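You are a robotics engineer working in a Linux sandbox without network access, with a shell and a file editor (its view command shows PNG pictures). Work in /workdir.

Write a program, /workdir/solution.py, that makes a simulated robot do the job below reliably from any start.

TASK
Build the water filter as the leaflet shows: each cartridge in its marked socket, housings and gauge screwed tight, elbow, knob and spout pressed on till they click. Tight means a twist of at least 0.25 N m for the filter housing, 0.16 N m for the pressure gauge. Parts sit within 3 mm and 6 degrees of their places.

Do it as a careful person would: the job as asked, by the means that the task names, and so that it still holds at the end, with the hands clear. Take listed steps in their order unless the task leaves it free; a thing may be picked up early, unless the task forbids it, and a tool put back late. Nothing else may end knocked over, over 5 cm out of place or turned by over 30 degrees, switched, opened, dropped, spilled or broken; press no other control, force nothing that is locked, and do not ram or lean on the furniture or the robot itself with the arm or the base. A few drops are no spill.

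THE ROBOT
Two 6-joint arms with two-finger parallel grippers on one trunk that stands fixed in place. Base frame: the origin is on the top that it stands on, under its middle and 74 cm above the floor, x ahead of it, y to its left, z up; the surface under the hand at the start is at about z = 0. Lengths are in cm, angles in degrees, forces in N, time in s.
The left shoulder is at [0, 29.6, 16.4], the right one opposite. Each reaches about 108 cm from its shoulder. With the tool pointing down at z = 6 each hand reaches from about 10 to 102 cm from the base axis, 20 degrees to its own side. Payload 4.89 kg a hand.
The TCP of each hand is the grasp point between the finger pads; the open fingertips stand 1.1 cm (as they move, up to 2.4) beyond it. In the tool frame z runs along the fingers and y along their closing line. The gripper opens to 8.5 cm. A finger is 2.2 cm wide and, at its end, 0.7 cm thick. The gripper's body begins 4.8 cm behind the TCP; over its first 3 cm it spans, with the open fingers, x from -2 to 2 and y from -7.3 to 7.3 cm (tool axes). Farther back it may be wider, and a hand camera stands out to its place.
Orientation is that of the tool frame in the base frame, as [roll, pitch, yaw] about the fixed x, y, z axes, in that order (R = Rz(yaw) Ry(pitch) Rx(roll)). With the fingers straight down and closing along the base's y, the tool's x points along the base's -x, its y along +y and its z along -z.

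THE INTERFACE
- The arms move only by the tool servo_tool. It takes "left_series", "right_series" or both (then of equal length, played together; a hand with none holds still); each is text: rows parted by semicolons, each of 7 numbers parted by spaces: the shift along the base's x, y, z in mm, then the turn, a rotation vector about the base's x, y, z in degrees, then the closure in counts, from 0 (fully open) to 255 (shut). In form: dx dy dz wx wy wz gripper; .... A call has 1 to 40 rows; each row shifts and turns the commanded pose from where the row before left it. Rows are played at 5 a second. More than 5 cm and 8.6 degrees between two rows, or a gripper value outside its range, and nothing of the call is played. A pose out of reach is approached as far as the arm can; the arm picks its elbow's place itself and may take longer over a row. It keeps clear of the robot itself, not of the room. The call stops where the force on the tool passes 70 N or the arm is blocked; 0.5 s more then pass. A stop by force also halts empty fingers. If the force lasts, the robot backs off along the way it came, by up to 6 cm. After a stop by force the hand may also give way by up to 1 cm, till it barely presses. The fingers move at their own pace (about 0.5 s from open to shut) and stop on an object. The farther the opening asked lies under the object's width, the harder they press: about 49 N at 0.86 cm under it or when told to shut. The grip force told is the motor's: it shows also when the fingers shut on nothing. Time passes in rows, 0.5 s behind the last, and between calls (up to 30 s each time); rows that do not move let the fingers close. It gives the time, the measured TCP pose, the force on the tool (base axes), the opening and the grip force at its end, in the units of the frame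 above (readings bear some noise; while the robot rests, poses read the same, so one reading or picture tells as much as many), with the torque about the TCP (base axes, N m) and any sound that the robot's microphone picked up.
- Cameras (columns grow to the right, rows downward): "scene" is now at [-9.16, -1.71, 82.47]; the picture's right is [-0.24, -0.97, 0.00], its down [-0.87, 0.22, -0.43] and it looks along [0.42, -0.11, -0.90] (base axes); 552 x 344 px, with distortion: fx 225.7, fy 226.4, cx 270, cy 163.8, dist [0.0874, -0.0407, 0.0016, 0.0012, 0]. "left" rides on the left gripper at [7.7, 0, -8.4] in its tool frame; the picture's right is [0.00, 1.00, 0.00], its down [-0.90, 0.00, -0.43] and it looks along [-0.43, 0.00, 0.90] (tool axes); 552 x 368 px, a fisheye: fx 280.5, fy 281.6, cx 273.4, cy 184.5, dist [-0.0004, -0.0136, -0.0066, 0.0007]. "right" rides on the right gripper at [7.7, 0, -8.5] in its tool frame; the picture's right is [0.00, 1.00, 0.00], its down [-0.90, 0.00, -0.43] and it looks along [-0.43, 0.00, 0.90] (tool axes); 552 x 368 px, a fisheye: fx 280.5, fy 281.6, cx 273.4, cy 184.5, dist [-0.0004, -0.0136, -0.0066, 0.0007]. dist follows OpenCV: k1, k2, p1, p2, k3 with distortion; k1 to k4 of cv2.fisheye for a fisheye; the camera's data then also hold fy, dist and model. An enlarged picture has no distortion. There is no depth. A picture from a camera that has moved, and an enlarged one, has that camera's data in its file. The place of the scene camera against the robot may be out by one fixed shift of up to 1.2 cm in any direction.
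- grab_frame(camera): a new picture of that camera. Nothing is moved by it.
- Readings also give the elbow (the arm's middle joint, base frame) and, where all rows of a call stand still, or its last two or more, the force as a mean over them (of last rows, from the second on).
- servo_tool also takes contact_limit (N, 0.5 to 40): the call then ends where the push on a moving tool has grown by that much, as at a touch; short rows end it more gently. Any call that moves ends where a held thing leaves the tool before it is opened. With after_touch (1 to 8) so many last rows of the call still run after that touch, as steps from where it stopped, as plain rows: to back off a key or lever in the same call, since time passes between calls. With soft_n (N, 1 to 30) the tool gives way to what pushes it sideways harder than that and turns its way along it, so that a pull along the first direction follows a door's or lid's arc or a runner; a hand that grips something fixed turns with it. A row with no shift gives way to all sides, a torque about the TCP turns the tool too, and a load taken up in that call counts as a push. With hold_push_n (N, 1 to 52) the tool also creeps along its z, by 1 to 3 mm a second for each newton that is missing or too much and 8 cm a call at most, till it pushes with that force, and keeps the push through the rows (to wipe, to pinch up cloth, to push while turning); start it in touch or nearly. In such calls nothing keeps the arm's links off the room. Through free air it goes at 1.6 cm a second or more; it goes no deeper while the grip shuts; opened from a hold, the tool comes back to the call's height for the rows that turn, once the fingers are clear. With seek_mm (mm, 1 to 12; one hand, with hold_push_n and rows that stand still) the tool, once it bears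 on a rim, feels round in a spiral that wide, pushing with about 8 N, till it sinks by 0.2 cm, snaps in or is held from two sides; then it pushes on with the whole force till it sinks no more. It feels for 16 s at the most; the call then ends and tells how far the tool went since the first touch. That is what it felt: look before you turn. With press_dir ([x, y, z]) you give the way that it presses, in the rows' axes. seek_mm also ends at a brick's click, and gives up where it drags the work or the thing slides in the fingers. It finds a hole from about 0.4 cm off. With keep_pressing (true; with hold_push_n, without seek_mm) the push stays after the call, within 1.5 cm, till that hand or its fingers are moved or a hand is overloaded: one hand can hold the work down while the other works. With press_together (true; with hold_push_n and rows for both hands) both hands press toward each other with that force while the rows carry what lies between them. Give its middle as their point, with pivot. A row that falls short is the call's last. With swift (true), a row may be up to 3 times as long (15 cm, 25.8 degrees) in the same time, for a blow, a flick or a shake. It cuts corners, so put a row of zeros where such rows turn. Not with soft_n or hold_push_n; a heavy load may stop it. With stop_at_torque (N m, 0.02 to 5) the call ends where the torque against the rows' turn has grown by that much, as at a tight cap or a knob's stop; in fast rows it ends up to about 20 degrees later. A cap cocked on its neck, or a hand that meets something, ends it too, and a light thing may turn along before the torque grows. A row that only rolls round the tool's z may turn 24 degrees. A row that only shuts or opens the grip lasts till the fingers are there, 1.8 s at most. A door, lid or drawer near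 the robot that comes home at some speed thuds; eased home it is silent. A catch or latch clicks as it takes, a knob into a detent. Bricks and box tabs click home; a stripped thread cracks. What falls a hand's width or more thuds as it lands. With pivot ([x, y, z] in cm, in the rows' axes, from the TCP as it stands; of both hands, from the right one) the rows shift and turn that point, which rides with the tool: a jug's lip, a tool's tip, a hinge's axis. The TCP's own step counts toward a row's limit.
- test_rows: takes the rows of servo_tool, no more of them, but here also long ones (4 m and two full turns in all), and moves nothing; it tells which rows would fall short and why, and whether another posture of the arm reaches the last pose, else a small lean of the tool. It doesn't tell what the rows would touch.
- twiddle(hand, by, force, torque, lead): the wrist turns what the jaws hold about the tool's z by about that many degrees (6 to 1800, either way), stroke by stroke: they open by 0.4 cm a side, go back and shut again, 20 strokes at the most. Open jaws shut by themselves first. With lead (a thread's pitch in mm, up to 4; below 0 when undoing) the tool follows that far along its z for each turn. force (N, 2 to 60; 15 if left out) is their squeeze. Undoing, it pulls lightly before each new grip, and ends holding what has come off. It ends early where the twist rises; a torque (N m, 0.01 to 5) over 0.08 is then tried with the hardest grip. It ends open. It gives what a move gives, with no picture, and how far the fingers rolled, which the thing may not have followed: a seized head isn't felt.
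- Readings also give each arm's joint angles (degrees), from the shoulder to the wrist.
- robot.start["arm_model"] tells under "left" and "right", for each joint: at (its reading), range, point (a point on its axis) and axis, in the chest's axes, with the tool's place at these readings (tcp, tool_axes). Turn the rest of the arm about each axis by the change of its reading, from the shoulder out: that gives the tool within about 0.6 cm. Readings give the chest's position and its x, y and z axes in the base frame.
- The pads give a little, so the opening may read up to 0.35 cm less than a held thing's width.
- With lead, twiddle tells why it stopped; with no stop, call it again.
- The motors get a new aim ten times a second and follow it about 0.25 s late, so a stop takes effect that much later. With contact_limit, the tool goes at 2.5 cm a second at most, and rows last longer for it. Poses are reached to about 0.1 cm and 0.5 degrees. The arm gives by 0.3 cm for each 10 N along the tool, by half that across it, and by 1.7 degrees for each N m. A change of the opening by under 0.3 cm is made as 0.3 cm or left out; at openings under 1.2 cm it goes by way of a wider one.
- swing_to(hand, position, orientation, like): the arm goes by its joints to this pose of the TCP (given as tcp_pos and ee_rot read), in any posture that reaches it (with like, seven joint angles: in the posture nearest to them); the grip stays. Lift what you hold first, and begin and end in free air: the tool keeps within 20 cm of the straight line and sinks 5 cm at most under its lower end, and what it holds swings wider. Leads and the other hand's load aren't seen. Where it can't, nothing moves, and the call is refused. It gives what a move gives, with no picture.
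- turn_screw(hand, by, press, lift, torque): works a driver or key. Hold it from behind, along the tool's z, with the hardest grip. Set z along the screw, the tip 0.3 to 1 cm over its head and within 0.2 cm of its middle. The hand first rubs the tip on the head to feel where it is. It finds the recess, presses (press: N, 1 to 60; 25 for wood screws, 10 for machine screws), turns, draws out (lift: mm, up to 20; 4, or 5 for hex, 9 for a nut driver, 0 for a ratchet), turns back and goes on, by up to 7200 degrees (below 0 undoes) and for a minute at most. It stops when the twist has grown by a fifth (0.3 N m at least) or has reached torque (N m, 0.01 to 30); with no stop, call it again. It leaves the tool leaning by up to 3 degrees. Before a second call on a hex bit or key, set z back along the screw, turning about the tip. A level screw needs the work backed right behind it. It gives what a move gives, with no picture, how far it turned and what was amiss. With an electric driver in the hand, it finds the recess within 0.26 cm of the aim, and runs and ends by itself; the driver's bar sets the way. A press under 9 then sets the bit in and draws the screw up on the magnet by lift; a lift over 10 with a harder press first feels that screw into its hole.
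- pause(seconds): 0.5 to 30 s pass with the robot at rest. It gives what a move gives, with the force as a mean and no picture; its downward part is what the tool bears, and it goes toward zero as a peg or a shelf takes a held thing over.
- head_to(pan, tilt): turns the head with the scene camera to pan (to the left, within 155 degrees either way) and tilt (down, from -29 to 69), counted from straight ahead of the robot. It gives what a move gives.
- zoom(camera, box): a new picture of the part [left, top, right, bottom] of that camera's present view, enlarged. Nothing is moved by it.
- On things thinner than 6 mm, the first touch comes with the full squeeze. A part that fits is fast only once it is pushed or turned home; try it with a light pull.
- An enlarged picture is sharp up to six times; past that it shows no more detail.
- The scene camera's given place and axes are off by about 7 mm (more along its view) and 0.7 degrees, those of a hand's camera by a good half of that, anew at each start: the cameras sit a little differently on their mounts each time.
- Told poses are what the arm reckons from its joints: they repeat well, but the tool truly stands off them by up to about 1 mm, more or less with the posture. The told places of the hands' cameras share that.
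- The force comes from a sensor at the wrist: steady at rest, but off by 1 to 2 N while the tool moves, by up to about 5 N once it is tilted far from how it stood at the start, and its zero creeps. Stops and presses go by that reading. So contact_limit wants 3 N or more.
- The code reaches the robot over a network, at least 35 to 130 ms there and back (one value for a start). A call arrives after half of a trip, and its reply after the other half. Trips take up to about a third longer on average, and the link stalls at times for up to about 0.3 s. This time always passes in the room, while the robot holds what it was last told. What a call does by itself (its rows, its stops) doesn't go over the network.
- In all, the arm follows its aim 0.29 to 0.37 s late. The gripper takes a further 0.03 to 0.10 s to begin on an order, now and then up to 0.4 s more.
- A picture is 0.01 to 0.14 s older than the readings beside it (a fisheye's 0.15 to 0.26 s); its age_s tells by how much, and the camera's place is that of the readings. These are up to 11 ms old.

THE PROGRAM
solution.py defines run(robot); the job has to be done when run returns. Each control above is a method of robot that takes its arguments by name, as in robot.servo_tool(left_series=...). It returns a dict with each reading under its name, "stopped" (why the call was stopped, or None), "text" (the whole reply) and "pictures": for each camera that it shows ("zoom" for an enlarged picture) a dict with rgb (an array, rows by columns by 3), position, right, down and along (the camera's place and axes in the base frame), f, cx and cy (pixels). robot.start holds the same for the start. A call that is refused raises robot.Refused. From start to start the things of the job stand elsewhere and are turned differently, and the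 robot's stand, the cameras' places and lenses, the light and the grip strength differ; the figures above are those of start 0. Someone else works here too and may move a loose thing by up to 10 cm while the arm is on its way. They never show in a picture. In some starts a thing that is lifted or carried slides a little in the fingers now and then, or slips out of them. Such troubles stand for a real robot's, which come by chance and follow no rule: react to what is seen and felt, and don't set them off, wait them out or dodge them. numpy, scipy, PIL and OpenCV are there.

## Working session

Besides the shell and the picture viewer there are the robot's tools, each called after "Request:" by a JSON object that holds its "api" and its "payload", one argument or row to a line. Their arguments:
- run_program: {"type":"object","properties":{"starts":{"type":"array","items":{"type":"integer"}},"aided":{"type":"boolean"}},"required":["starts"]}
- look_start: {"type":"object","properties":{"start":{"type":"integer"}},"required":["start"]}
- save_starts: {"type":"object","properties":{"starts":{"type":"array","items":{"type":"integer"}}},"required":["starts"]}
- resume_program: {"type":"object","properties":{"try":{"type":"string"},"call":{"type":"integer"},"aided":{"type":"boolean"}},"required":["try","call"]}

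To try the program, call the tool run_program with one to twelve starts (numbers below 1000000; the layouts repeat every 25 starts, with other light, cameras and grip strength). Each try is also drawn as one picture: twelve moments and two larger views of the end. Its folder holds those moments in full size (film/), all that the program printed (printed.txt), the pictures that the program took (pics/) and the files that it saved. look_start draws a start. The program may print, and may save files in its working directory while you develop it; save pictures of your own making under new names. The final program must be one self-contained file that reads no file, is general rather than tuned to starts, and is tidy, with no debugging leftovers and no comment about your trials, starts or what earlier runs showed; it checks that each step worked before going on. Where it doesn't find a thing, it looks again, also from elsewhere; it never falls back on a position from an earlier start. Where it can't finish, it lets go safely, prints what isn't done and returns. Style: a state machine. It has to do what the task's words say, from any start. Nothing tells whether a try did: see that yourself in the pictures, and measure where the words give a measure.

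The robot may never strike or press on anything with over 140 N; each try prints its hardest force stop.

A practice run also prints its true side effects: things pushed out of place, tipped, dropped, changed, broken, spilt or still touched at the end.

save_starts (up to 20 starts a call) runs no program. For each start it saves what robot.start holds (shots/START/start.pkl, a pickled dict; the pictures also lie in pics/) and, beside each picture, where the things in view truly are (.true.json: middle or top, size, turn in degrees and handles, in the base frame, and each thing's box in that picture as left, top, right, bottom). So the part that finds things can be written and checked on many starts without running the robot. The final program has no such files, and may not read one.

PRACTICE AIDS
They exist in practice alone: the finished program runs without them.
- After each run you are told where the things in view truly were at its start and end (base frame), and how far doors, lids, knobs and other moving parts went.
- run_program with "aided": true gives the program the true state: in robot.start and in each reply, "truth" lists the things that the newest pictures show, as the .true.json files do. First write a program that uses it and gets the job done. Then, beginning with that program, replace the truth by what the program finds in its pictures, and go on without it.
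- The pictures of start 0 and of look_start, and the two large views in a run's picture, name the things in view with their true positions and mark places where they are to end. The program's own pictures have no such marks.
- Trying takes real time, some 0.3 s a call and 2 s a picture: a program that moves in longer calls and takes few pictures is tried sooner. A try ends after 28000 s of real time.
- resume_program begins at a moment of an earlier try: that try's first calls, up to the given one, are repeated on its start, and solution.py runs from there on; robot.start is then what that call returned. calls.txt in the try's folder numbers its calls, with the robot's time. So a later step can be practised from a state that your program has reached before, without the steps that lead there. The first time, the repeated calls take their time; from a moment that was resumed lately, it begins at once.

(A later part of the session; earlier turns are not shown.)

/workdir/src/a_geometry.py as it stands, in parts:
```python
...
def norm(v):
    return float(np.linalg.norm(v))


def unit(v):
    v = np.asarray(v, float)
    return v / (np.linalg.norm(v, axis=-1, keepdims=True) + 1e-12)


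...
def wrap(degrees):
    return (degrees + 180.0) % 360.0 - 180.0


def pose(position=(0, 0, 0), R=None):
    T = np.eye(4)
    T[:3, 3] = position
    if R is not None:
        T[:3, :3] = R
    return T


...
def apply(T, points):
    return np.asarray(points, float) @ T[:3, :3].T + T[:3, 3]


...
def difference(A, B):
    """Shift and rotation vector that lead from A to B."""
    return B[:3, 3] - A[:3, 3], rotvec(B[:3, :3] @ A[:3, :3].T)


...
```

View /tmp/m.png

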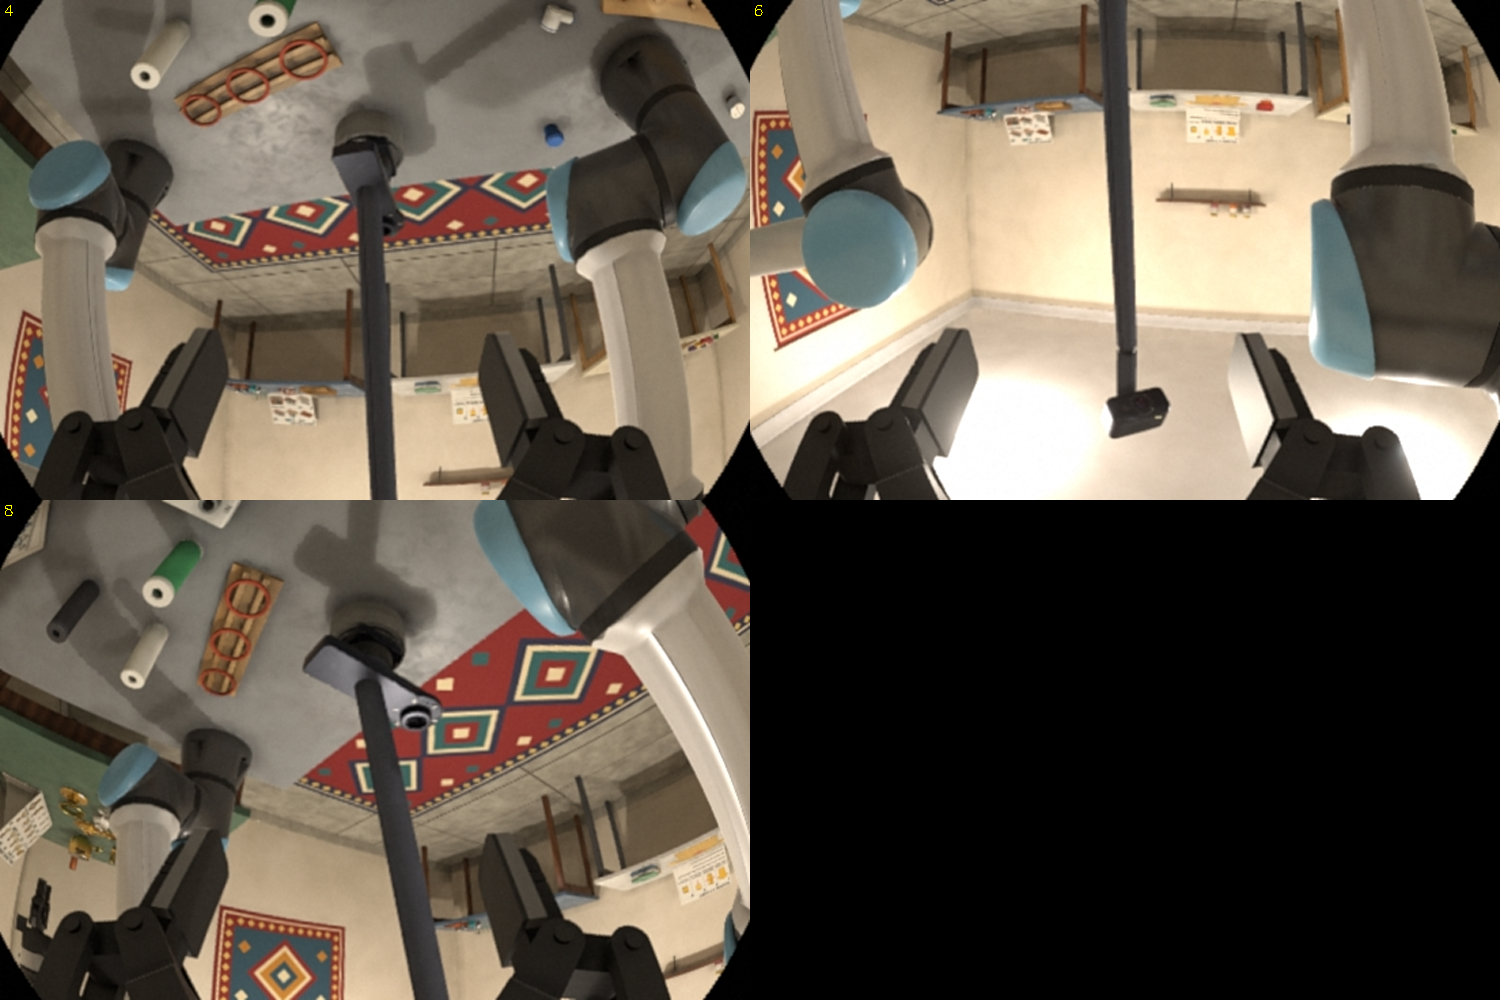

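```bash
cd /workdir; cat > /tmp/t.py <<'E'
import pickle,numpy as np,cv2
out=pickle.load(open('runs/010_start14/cal.pkl','rb'))
def ray(p,u):
    u=np.array(u)*368/500; K=np.array([[p['f'],0,p['cx']],[0,p['fy'],p['cy']],[0,0,1]])
    x=cv2.fisheye.undistortPoints(u.reshape(1,1,2),K,p['dist'])[0,0]; d=x[0]*p['right']+x[1]*p['down']+p['along']; return p['position'],d/np.linalg.norm(d)
def tri(*a):
    A=0;b=0
    for i,u in a:
        o,d=ray(out[i],u); M=np.eye(3)-np.outer(d,d); A=A+M;b=b+M@o
    return np.linalg.solve(A,b).round(1)
def y0(i,u):
    o,d=ray(out[i],u); return (o-d*o[1]/d[1]).round(1)
print('pole base',tri((0,(370,188)),(2,(366,182))))
print('plate front',tri((0,(355,154)),(2,(315,153))),'corner',tri((0,(333,158)),(2,(304,168))),tri((0,(378,150)),(2,(328,138))))
print('plate back',y0(2,(430,222)))
print('pole',y0(2,(400,340)),y0(2,(425,480)),y0(1,(377,352)),y0(0,(382,490)))
o,d=ray(out[2],(368,97)); print('foot',o-d*o[2]/d[2]); o,d=ray(out[0],(362,108)); print('foot',o-d*o[2]/d[2])
E
python3 /tmp/t.py
cat > src/c_arms.py <<'E'
# ----------------------------------------------------------------------------
# The arms: kinematics, bodies and free paths
# ----------------------------------------------------------------------------
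HANDS = ("left", "right")
OTHER = {"left": "right", "right": "left"}
JOINT_MARGIN = 2.5


class Arm:
    """One arm. Joints are arrays [..., 6]; the left arm is the mirror image of the right."""

    SHOULDER, UPPER, FORE, ELBOW_IN, WRIST_OUT, WRIST, TOOL = 13.8, 42.5, 39.2, 13.1, 12.7, 10.0, 24.2

    def __init__(self, hand, start):
        model = start["arm_model"][hand]
        chest = pose(start["chest position"], np.array(start["chest axes"]).T)
        self.mirror = np.array([1.0, 1.0 if hand == "right" else -1.0, 1.0])
        self.root = apply(chest, model["point"][0]) * self.mirror
        self.low, self.high = np.delete(np.array(model["range"], float), 2, axis=0).T

    def chain(self, q):
        """Points and directions along the arm, and the tool's pose."""
        a = np.radians(np.asarray(q, float))[..., None]
        out = np.cos(a[..., 0, :]) * EX + np.sin(a[..., 0, :]) * EY
        side = np.cross(EZ, out)
        fore_angle = a[..., 1, :] + a[..., 2, :]
        pitch = fore_angle - a[..., 3, :]
        upper = np.sin(a[..., 1, :]) * out + np.cos(a[..., 1, :]) * EZ
        fore = np.sin(fore_angle) * out + np.cos(fore_angle) * EZ
        link = np.cos(pitch) * out - np.sin(pitch) * EZ
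        z = np.sin(a[..., 4, :]) * np.cross(side, link) + np.cos(a[..., 4, :]) * side
        x = -np.cos(a[..., 5, :]) * link - np.sin(a[..., 5, :]) * np.cross(z, link)
        shoulder = self.root + self.SHOULDER * side
        elbow = shoulder + self.UPPER * upper
        wrist1 = elbow - self.ELBOW_IN * side + self.FORE * fore
        wrist2 = wrist1 + self.WRIST_OUT * side
        wrist3 = wrist2 + self.WRIST * link
        m = self.mirror
        T = np.zeros(z.shape[:-1] + (4, 4))
        T[..., :3, 0], T[..., :3, 2] = x * m, z * m
        T[..., :3, 1], T[..., :3, 3], T[..., 3, 3] = np.cross(z * m, x * m), (wrist3 + self.TOOL * z) * m, 1
        return T, [v * m for v in (shoulder, elbow, wrist1, wrist2, wrist3, side, upper, fore, link, z)]

    def tool(self, q):
        return self.chain(q)[0]

    def solve(self, T, flipped=False):
        """Joints for tool poses [..., 4, 4], NaN where there are none; flipped is the other wrist posture."""
        T = np.asarray(T)
        x, z = T[..., :3, 0] * self.mirror, T[..., :3, 2] * self.mirror
        wrist3 = T[..., :3, 3] * self.mirror - self.TOOL * z - self.root
        offset = self.SHOULDER - self.ELBOW_IN + self.WRIST_OUT
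        with np.errstate(invalid="ignore"):
            q1 = np.arctan2(wrist3[..., 1], wrist3[..., 0]) - np.arcsin(offset / np.hypot(wrist3[..., 0], wrist3[..., 1]))
            out = np.cos(q1)[..., None] * EX + np.sin(q1)[..., None] * EY
            side = np.cross(EZ, out)
            sign = -1.0 if flipped else 1.0
            q5 = sign * np.arccos(np.clip((z * side).sum(-1), -1, 1))
            link = sign * unit(np.cross(z, side))
            pitch = np.arctan2(-link[..., 2], (link * out).sum(-1))
            wrist2 = wrist3 - self.WRIST * link
            ahead, up = (wrist2 * out).sum(-1), wrist2[..., 2]
            q3 = np.arccos((ahead ** 2 + up ** 2 - self.UPPER ** 2 - self.FORE ** 2) / (2 * self.UPPER * self.FORE))
            q2 = np.arctan2(ahead, up) - np.arctan2(self.FORE * np.sin(q3), self.UPPER + self.FORE * np.cos(q3))
            q6 = np.arctan2(-(x * np.cross(z, link)).sum(-1), -(x * link).sum(-1))
            q = np.degrees(np.stack([q1, q2, q3, q2 + q3 - pitch, q5, q6], -1))
            middle = (self.low + self.high) / 2
            q = middle + wrap(q - middle)
            return np.where(self.allows(q)[..., None], q, np.nan)

    def allows(self, q):
        inside = ((q > self.low + JOINT_MARGIN) & (q < self.high - JOINT_MARGIN)).all(-1)
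        return inside & (np.abs(q[..., 4]) > 12) & (q[..., 2] > 12)

    def links(self, q):
        """The arm as capsules from the foot out: both ends [..., n, 3] and the radii."""
        T, (shoulder, elbow, w1, w2, w3, side, upper, fore, link, z) = self.chain(q)
        root = self.root * self.mirror + 0 * shoulder
        inner = elbow - self.ELBOW_IN * side

        def held(*point):
            return T[..., :3, :3] @ np.array(point, float) + T[..., :3, 3]

        capsules = [
            (root - 16 * EZ, root - 10 * EZ, 7.0),
            (root - 10 * EZ, root + 2 * EZ, 6.0),
            (shoulder - 10 * side, shoulder + 2 * side, 6.0),
            (shoulder, shoulder + 40 * upper, 5.0),
            (inner + 2 * side, inner + 14 * side, 5.5),
            (inner + fore, inner + 39 * fore, 3.8),
            (w1 - 2 * side, w1 + 12 * side, 4.0),
            (w2 - link, w2 + 11 * link, 4.0),
            (w3 - 2 * z, w3 + 6 * z, 4.0),
            (held(0, 0, -18), held(0, 0, -12), 4.0),
            (held(-3.8, 0, -10.3), held(8.0, 0, -10.1), 2.5),
            (held(0, -5.4, -8), held(0, 5.4, -8), 2.1),
            (held(0, -5.6, -4.5), held(0, 5.6, -4.5), 2.0),
            (held(0, -4.4, -0.3), held(0, 4.4, -0.3), 1.8),
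        ]
        a, b, radius = zip(*capsules)
        return np.stack(a, -2), np.stack(b, -2), np.array(radius)


def segment_gaps(a0, a1, b0, b1):
    """Least distances between segments; the arguments broadcast."""
    u, v, w = a1 - a0, b1 - b0, a0 - b0
    uu, vv, uv, uw, vw = (u * u).sum(-1), (v * v).sum(-1), (u * v).sum(-1), (u * w).sum(-1), (v * w).sum(-1)
    s = np.clip((uv * vw - vv * uw) / (uu * vv - uv * uv + 1e-6), 0, 1)
    t = np.clip((uv * s + vw) / vv, 0, 1)
    s = np.clip((uv * t - uw) / uu, 0, 1)
    return np.linalg.norm(w + u * s[..., None] - v * t[..., None], axis=-1)


E
cat > /tmp/t.py <<'E'
import pickle
for f in ('head','a_geometry','c_arms'): exec(open(f'/workdir/src/{f}.py').read())
out,truth=pickle.load(open('runs/009_start9/cal.pkl','rb'))
st=pickle.load(open('shots/9/start.pkl','rb'))
A={h:Arm(h,st) for h in HANDS}
for o in out[::4]:
    q=np.delete(o['q'],2); T=pose(o['p'],Rotation.from_euler('xyz',o['rot'],degrees=True).as_matrix())
    d=difference(A[o['h']].tool(q),T); print(o['h'],d[0].round(2),d[1].round(1),(A[o['h']].solve(T)-q).round(1))
q=np.array([10,20,80,-30,-70,40.]); print(A['left'].solve(A['left'].tool(q),True))
E
python3 /tmp/t.py
```

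```text
pole base [ 0.9 -0.1 11.1]
plate front [ 7.9 -0.3 11.4] corner [ 7.6  2.5 11.1] [ 8.1 -3.  11.6]
plate back [-9.7  0.  11.3]
pole [-3.5  0.  28.8] [-6.1  0.  42.1] [-12.2   0.   76.4] [-4.6  0.  47.1]
foot [ 3.63946166 -3.9002615   0.        ]
foot [5.06293538e+00 2.87119802e-02 7.10542736e-15]
right [0.02 0.02 0.03] [ 0. -0.  0.] [ 0.   0.  -0.1 -0.  -0.  -0. ]
right [-0.07  0.01 -0.06] [-0.1  0.1  0. ] [ 0.1  0.1  0.  -0.   0.   0.1]
right [ 0.01 -0.01  0.05] [ 0.1 -0.1 -0.1] [-0.1 -0.1 -0.  -0.  -0.1  0. ]
right [-0.02  0.01  0.  ] [ 0.   0.  -0.1] [-0.  -0.   0.  -0.  -0.   0.1]
right [0.01 0.06 0.03] [ 0.  -0.1 -0. ] [ 0.  -0.1  0.   0.  -0.1  0.1]
right [ 0.   -0.01  0.05] [-0.  -0.  -0.1] [nan nan nan nan nan nan]
right [-0.03  0.05 -0.02] [ 0. -0. -0.] [ 0.  -0.   0.1  0.  -0.   0.1]
right [-0.06  0.04 -0.05] [ 0.   0.1 -0. ] [ 0.   0.   0.  -0.1 -0.   0.1]
left [-0.01 -0.   -0.02] [0.1 0.  0. ] [ 0.   0.  -0.  -0.1  0.   0. ]
left [-0.03 -0.01 -0.01] [-0.1 -0.  -0.1] [-0.  -0.1  0.  -0.  -0.  -0.1]
left [-0.01  0.    0.01] [-0.  -0.   0.1] [-0.1 -0.   0.  -0.  -0.1  0. ]
[ 10.  20.  80. -30. -70.  40.]
```

```bash
cd /workdir; ls -la . src dev runs
```

```text
.:
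total 48
drwxr-xr-x  8 agent agent 4096 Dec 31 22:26 .
drwxr-xr-x 22 root  root  4096 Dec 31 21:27 ..
drwxr-xr-x  2 agent agent 4096 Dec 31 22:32 dev
drwxr-xr-x  2 agent agent 4096 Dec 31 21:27 pics
drwxr-xr-x 10 agent agent 4096 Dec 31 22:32 runs
drwxr-xr-x 27 agent agent 4096 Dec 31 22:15 shots
-rw-r--r--  1 agent agent 5056 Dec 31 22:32 solution.py
drwxr-xr-x  2 agent agent 4096 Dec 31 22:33 src
drwxr-xr-x  3 agent agent 4096 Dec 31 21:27 start0
-rw-r--r--  1 agent agent  595 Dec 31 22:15 tab.py

dev:
total 68
drwxr-xr-x 2 agent agent 4096 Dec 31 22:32 .
drwxr-xr-x 8 agent agent 4096 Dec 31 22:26 ..
-rw-r--r-- 1 agent agent  574 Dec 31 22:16 e1.py
-rw-r--r-- 1 agent agent  591 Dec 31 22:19 e2.py
-rw-r--r-- 1 agent agent 1495 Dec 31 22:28 e3.py
-rw-r--r-- 1 agent agent 1125 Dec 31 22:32 e4.py
-rw-r--r-- 1 agent agent 1076 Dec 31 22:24 grid.py
-rw-r--r-- 1 agent agent 3931 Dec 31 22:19 lib0.py
-rw-r--r-- 1 agent agent 1099 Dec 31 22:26 mbase.py
-rw-r--r-- 1 agent agent 2612 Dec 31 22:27 mbase2.py
-rw-r--r-- 1 agent agent 4087 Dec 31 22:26 meas.py
-rw-r--r-- 1 agent agent  801 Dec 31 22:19 mont.py
-rw-r--r-- 1 agent agent  956 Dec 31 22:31 mparts.py
-rw-r--r-- 1 agent agent 4252 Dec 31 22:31 mparts2.py
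-rw-r--r-- 1 agent agent  953 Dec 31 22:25 rect.py
-rw-r--r-- 1 agent agent  766 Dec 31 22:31 shapes0.py

runs:
total 40
drwxr-xr-x 10 agent agent 4096 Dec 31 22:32 .
drwxr-xr-x  8 agent agent 4096 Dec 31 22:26 ..
drwxr-xr-x  3 agent agent 4096 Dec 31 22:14 002_start1
drwxr-xr-x  4 agent agent 4096 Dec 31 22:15 004_start2
drwxr-xr-x  4 agent agent 4096 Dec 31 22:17 005_start2
drwxr-xr-x  4 agent agent 4096 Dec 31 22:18 006_start20
drwxr-xr-x  4 agent agent 4096 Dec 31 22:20 007_start20
drwxr-xr-x  4 agent agent 4096 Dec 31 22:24 008_start4
drwxr-xr-x  4 agent agent 4096 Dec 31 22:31 009_start9
drwxr-xr-x  4 agent agent 4096 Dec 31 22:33 010_start14

src:
total 32
drwxr-xr-x 2 agent agent 4096 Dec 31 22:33 .
drwxr-xr-x 8 agent agent 4096 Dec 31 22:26 ..
-rw-r--r-- 1 agent agent 2677 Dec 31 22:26 a_geometry.py
-rw-r--r-- 1 agent agent 6870 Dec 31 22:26 b_shapes.py
-rw-r--r-- 1 agent agent 5761 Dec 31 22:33 c_arms.py
-rw-r--r-- 1 agent agent  102 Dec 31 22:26 head.py
```

```bash
cd /workdir; cat src/head.py src/a_geometry.py src/b_shapes.py src/c_arms.py
```

```text
import numpy as np
import cv2
from scipy import ndimage
from scipy.spatial.transform import Rotation

# ----------------------------------------------------------------------------
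# Poses: 4 x 4 matrices, lengths in cm, angles in degrees
# ----------------------------------------------------------------------------
EX, EY, EZ = np.eye(3)
FLIP = np.diag([-1.0, 1.0, -1.0])  # the tool with its fingers straight down


def norm(v):
    return float(np.linalg.norm(v))


def unit(v):
    v = np.asarray(v, float)
    return v / (np.linalg.norm(v, axis=-1, keepdims=True) + 1e-12)


def rot(vector):
    """Rotation matrix of a rotation vector."""
    return cv2.Rodrigues(np.radians(np.asarray(vector, float)))[0]


def rotvec(R):
    return Rotation.from_matrix(R).as_rotvec(degrees=True)


def angle_between(a, b):
    return float(np.degrees(np.arccos(np.clip(unit(a) @ unit(b), -1, 1))))


def rot_between(a, b):
    """The shortest rotation that takes direction a to direction b."""
    axis = np.cross(a, b)
    return rot(unit(axis if norm(axis) > 1e-9 else across(a)) * angle_between(a, b))


def across(a):
    """Some unit vector at right angles to a."""
    return unit(np.cross(a, EZ if abs(unit(a)[2]) < 0.9 else EX))


def heading(degrees):
    return np.array([np.cos(np.radians(degrees)), np.sin(np.radians(degrees)), 0.0])


def yaw_of(v):
    return float(np.degrees(np.arctan2(v[1], v[0])))


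def wrap(degrees):
    return (degrees + 180.0) % 360.0 - 180.0


def pose(position=(0, 0, 0), R=None):
    T = np.eye(4)
    T[:3, 3] = position
    if R is not None:
        T[:3, :3] = R
    return T


def frame(position, z, y):
    """The pose whose z axis is z and whose y axis is as near to y as can be."""
    z = unit(z)
    x = unit(np.cross(y, z))
    return pose(position, np.column_stack([x, np.cross(z, x), z]))


def inv(T):
    return pose(-T[:3, :3].T @ T[:3, 3], T[:3, :3].T)


def apply(T, points):
    return np.asarray(points, float) @ T[:3, :3].T + T[:3, 3]


def shifted(T, shift):
    return pose(T[:3, 3] + shift, T[:3, :3])


def turned(T, vector, about=None):
    """T turned by a rotation vector about a point (its own origin if none is given)."""
    about = T[:3, 3] if about is None else np.asarray(about, float)
    R = rot(vector)
    return pose(about + R @ (T[:3, 3] - about), R @ T[:3, :3])


def twist(six):
    return pose(six[:3], rot(six[3:]))


def difference(A, B):
    """Shift and rotation vector that lead from A to B."""
    return B[:3, 3] - A[:3, 3], rotvec(B[:3, :3] @ A[:3, :3].T)


def between(A, B, count):
    """Poses on the straight way from A (left out) to B."""
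    shift, turn = difference(A, B)
    return [pose(A[:3, 3] + shift * k / count, rot(turn * k / count) @ A[:3, :3]) for k in range(1, count + 1)]


# ----------------------------------------------------------------------------
# Shapes: turned profiles, boxes and printed marks, with their outlines
# ----------------------------------------------------------------------------
# A material's usual look against the table: log brightness, log red/green, log blue/green.
MATERIALS = {
    "table": (0.0, 0.0, 0.0),
    "white": (0.55, 0.05, -0.10),
    "grey": (-0.15, 0.0, 0.0),
    "black": (-0.8, 0.0, 0.0),
    "slate": (-0.45, 0.0, 0.03),
    "hole": (-1.3, 0.0, 0.0),
    "blue": (-0.1, -0.65, 0.50),
    "clear": (0.1, -0.22, 0.17),
    "green": (-0.4, -0.7, -0.45),
    "red": (-0.1, 0.80, -0.25),
    "brass": (-0.2, 0.35, -0.9),
    "wood": (0.1, 0.32, -0.5),
    "chrome": (0.1, 0.03, -0.05),
}
MATERIAL = {name: k for k, name in enumerate(MATERIALS)}
LOOKS = np.array(list(MATERIALS.values()))


class Shape:
    """A rigid thing in its own frame. It can be ray-cast and tells its outline from any eye."""

    def __init__(self):
        self.strips = []  # cone strips: origin, axis, r0, z0, r1, z1, material
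        self.circles = []  # centre, axis, radius
        self.boxes = []  # centre, half sizes, material
        self.marks = []  # flat rectangles on a top face: centre, half sizes, material
        self.lines = []  # two ends

    def lathe(self, origin, axis, profile, material):
        """Profile points are (r, z) or (r, z, material from there on)."""
        origin, axis = np.array(origin, float), unit(axis)
        for a, b in zip(profile, profile[1:]):
            material = a[2] if len(a) > 2 else material
            self.strips.append([*origin, *axis, a[0], a[1], b[0], b[1], MATERIAL[material]])
        self.circles += [(origin + axis * p[1], axis, p[0]) for p in profile if p[0] > 0.05]
        return self

    def tube(self, points, radius, material):
        for a, b in zip(np.array(points, float), np.array(points[1:], float)):
            self.strips.append([*a, *unit(b - a), radius, -0.05, radius, norm(b - a) + 0.05, MATERIAL[material]])
        return self

    def box(self, centre, half, material):
        centre, half = np.array(centre, float), np.array(half, float)
        self.boxes.append((centre, half, MATERIAL[material]))
        for k in range(3):
            for i, j in ((1, 1), (1, -1), (-1, 1), (-1, -1)):
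                middle, reach = np.roll([0, i, j], k) * half, np.eye(3)[k] * half
                self.lines.append((centre + middle - reach, centre + middle + reach))
        return self

    def mark(self, centre, half, material):
        centre = np.array(centre, float)
        self.marks.append((centre, half, MATERIAL[material]))
        corners = [centre + [i * half, j * half, 0] for i, j in ((1, 1), (1, -1), (-1, -1), (-1, 1))]
        self.lines += [(0.85 * a + 0.15 * b, 0.15 * a + 0.85 * b) for a, b in zip(corners, corners[1:] + corners[:1])]
        return self

    def cast(self, eye, rays):
        """Distance, material and surface normal where each ray first meets the shape."""
        depth = np.full(len(rays), np.inf)
        material = np.zeros(len(rays), int)
        normal = np.zeros((len(rays), 3))
        if self.strips:
            S = np.array(self.strips)
            offset, axis = eye - S[:, :3], S[:, 3:6]
            r0, z0, r1, z1 = S[:, 6:10].T
            flat = np.abs(z1 - z0) < 1e-6
            slope = (r1 - r0) / np.where(flat, 1.0, z1 - z0)
            oz, dz, od = (offset * axis).sum(1), rays @ axis.T, rays @ offset.T
            oo, reach = (offset ** 2).sum(1) - oz ** 2, r0 + slope * (oz - z0)
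            a = 1 - dz ** 2 * (1 + slope ** 2)
            b = od - oz * dz - reach * slope * dz
            with np.errstate(all="ignore"):
                root = np.sqrt(b * b - a * (oo - reach ** 2))
                t = np.full(a.shape, np.inf)
                for tried in ((-b - root) / a, (-b + root) / a):
                    z = oz + tried * dz
                    t = np.where(((z - z0) * (z - z1) <= 0) & (tried > 0) & (tried < t), tried, t)
                level = (z0 - oz) / dz
                r2 = oo + 2 * level * (od - oz * dz) + level ** 2 * (1 - dz ** 2)
                t = np.where(flat, np.where(((r2 - r0 ** 2) * (r2 - r1 ** 2) <= 0) & (level > 0), level, np.inf), t)
            k = t.argmin(1)
            depth = t[np.arange(len(rays)), k]
            hit = np.isfinite(depth)
            local = offset[k] + rays * np.where(hit, depth, 0)[:, None]
            radial = unit(local - axis[k] * (local * axis[k]).sum(1)[:, None])
            normal = unit(radial * (z1 - z0)[k, None] - axis[k] * (r1 - r0)[k, None]) * hit[:, None]
            material = np.where(hit, S[k, 10], 0).astype(int)
        for centre, half, stuff in self.boxes:
            with np.errstate(all="ignore"):
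                ends = np.array([(centre - half - eye) / rays, (centre + half - eye) / rays])
            enter, leave = ends.min(0), ends.max(0).min(1)
            t = enter.max(1)
            hit = (t < leave) & (t > 0) & (t < depth)
            depth[hit], material[hit], normal[hit] = t[hit], stuff, np.eye(3)[enter.argmax(1)][hit]
        for centre, half, stuff in self.marks:
            spot = eye + rays * np.where(np.isfinite(depth), depth, 0)[:, None] - centre
            material[(np.abs(spot) < [half, half, 0.02]).all(1)] = stuff
        return depth, material, normal

    def outline(self, eye, spacing):
        """Points and tangents along every curve that may show as an edge."""
        points, tangents = [], []
        for centre, axis, radius in self.circles:
            count = int(max(8, 2 * np.pi * round(radius, 1) / spacing))
            phase = (np.arange(count) + 0.5) * 2 * np.pi / count
            u = across(axis)
            radial = np.outer(np.cos(phase), u) + np.outer(np.sin(phase), np.cross(axis, u))
            points.append(centre + radius * radial)
            tangents.append(np.cross(axis, radial))
        lines = list(self.lines)
        for strip in np.array(self.strips):
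            origin, axis, (r0, z0, r1, z1) = strip[:3], strip[3:6], strip[6:10]
            height = (eye - origin) @ axis
            side = eye - origin - height * axis
            if abs(z1 - z0) > 0.22:
                cosine = (r0 + (r1 - r0) / (z1 - z0) * (height - z0)) / (norm(side) + 1e-9)
                for sign in (1, -1) if abs(cosine) < 1 else ():
                    radial = cosine * unit(side) + sign * np.sqrt(1 - cosine ** 2) * np.cross(axis, unit(side))
                    lines.append((origin + axis * z0 + r0 * radial, origin + axis * z1 + r1 * radial))
        for a, b in lines:
            count = int(max(1, round(norm(b - a) / spacing)))
            points.append(a + np.outer((np.arange(count) + 0.5) / count, b - a))
            tangents.append(np.tile(unit(b - a), (count, 1)))
        return np.vstack(points), np.vstack(tangents)


# ----------------------------------------------------------------------------
# The arms: kinematics, bodies and free paths
# ----------------------------------------------------------------------------
HANDS = ("left", "right")
OTHER = {"left": "right", "right": "left"}
JOINT_MARGIN = 2.5


class Arm:
    """One arm. Joints are arrays [..., 6]; the left arm is the mirror image of the right."""

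    SHOULDER, UPPER, FORE, ELBOW_IN, WRIST_OUT, WRIST, TOOL = 13.8, 42.5, 39.2, 13.1, 12.7, 10.0, 24.2

    def __init__(self, hand, start):
        model = start["arm_model"][hand]
        chest = pose(start["chest position"], np.array(start["chest axes"]).T)
        self.mirror = np.array([1.0, 1.0 if hand == "right" else -1.0, 1.0])
        self.root = apply(chest, model["point"][0]) * self.mirror
        self.low, self.high = np.delete(np.array(model["range"], float), 2, axis=0).T

    def chain(self, q):
        """Points and directions along the arm, and the tool's pose."""
        a = np.radians(np.asarray(q, float))[..., None]
        out = np.cos(a[..., 0, :]) * EX + np.sin(a[..., 0, :]) * EY
        side = np.cross(EZ, out)
        fore_angle = a[..., 1, :] + a[..., 2, :]
        pitch = fore_angle - a[..., 3, :]
        upper = np.sin(a[..., 1, :]) * out + np.cos(a[..., 1, :]) * EZ
        fore = np.sin(fore_angle) * out + np.cos(fore_angle) * EZ
        link = np.cos(pitch) * out - np.sin(pitch) * EZ
        z = np.sin(a[..., 4, :]) * np.cross(side, link) + np.cos(a[..., 4, :]) * side
        x = -np.cos(a[..., 5, :]) * link - np.sin(a[..., 5, :]) * np.cross(z, link)
        shoulder = self.root + self.SHOULDER * side
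        elbow = shoulder + self.UPPER * upper
        wrist1 = elbow - self.ELBOW_IN * side + self.FORE * fore
        wrist2 = wrist1 + self.WRIST_OUT * side
        wrist3 = wrist2 + self.WRIST * link
        m = self.mirror
        T = np.zeros(z.shape[:-1] + (4, 4))
        T[..., :3, 0], T[..., :3, 2] = x * m, z * m
        T[..., :3, 1], T[..., :3, 3], T[..., 3, 3] = np.cross(z * m, x * m), (wrist3 + self.TOOL * z) * m, 1
        return T, [v * m for v in (shoulder, elbow, wrist1, wrist2, wrist3, side, upper, fore, link, z)]

    def tool(self, q):
        return self.chain(q)[0]

    def solve(self, T, flipped=False):
        """Joints for tool poses [..., 4, 4], NaN where there are none; flipped is the other wrist posture."""
        T = np.asarray(T)
        x, z = T[..., :3, 0] * self.mirror, T[..., :3, 2] * self.mirror
        wrist3 = T[..., :3, 3] * self.mirror - self.TOOL * z - self.root
        offset = self.SHOULDER - self.ELBOW_IN + self.WRIST_OUT
        with np.errstate(invalid="ignore"):
            q1 = np.arctan2(wrist3[..., 1], wrist3[..., 0]) - np.arcsin(offset / np.hypot(wrist3[..., 0], wrist3[..., 1]))
            out = np.cos(q1)[..., None] * EX + np.sin(q1)[..., None] * EY
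            side = np.cross(EZ, out)
            sign = -1.0 if flipped else 1.0
            q5 = sign * np.arccos(np.clip((z * side).sum(-1), -1, 1))
            link = sign * unit(np.cross(z, side))
            pitch = np.arctan2(-link[..., 2], (link * out).sum(-1))
            wrist2 = wrist3 - self.WRIST * link
            ahead, up = (wrist2 * out).sum(-1), wrist2[..., 2]
            q3 = np.arccos((ahead ** 2 + up ** 2 - self.UPPER ** 2 - self.FORE ** 2) / (2 * self.UPPER * self.FORE))
            q2 = np.arctan2(ahead, up) - np.arctan2(self.FORE * np.sin(q3), self.UPPER + self.FORE * np.cos(q3))
            q6 = np.arctan2(-(x * np.cross(z, link)).sum(-1), -(x * link).sum(-1))
            q = np.degrees(np.stack([q1, q2, q3, q2 + q3 - pitch, q5, q6], -1))
            middle = (self.low + self.high) / 2
            q = middle + wrap(q - middle)
            return np.where(self.allows(q)[..., None], q, np.nan)

    def allows(self, q):
        inside = ((q > self.low + JOINT_MARGIN) & (q < self.high - JOINT_MARGIN)).all(-1)
        return inside & (np.abs(q[..., 4]) > 12) & (q[..., 2] > 12)

    def links(self, q):
        """The arm as capsules from the foot out: both ends [..., n, 3] and the radii."""
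        T, (shoulder, elbow, w1, w2, w3, side, upper, fore, link, z) = self.chain(q)
        root = self.root * self.mirror + 0 * shoulder
        inner = elbow - self.ELBOW_IN * side

        def held(*point):
            return T[..., :3, :3] @ np.array(point, float) + T[..., :3, 3]

        capsules = [
            (root - 16 * EZ, root - 10 * EZ, 7.0),
            (root - 10 * EZ, root + 2 * EZ, 6.0),
            (shoulder - 10 * side, shoulder + 2 * side, 6.0),
            (shoulder, shoulder + 40 * upper, 5.0),
            (inner + 2 * side, inner + 14 * side, 5.5),
            (inner + fore, inner + 39 * fore, 3.8),
            (w1 - 2 * side, w1 + 12 * side, 4.0),
            (w2 - link, w2 + 11 * link, 4.0),
            (w3 - 2 * z, w3 + 6 * z, 4.0),
            (held(0, 0, -18), held(0, 0, -12), 4.0),
            (held(-3.8, 0, -10.3), held(8.0, 0, -10.1), 2.5),
            (held(0, -5.4, -8), held(0, 5.4, -8), 2.1),
            (held(0, -5.6, -4.5), held(0, 5.6, -4.5), 2.0),
            (held(0, -4.4, -0.3), held(0, 4.4, -0.3), 1.8),
        ]
        a, b, radius = zip(*capsules)
        return np.stack(a, -2), np.stack(b, -2), np.array(radius)


def segment_gaps(a0, a1, b0, b1):
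    """Least distances between segments; the arguments broadcast."""
    u, v, w = a1 - a0, b1 - b0, a0 - b0
    uu, vv, uv, uw, vw = (u * u).sum(-1), (v * v).sum(-1), (u * v).sum(-1), (u * w).sum(-1), (v * w).sum(-1)
    s = np.clip((uv * vw - vv * uw) / (uu * vv - uv * uv + 1e-6), 0, 1)
    t = np.clip((uv * s + vw) / vv, 0, 1)
    s = np.clip((uv * t - uw) / uu, 0, 1)
    return np.linalg.norm(w + u * s[..., None] - v * t[..., None], axis=-1)
```

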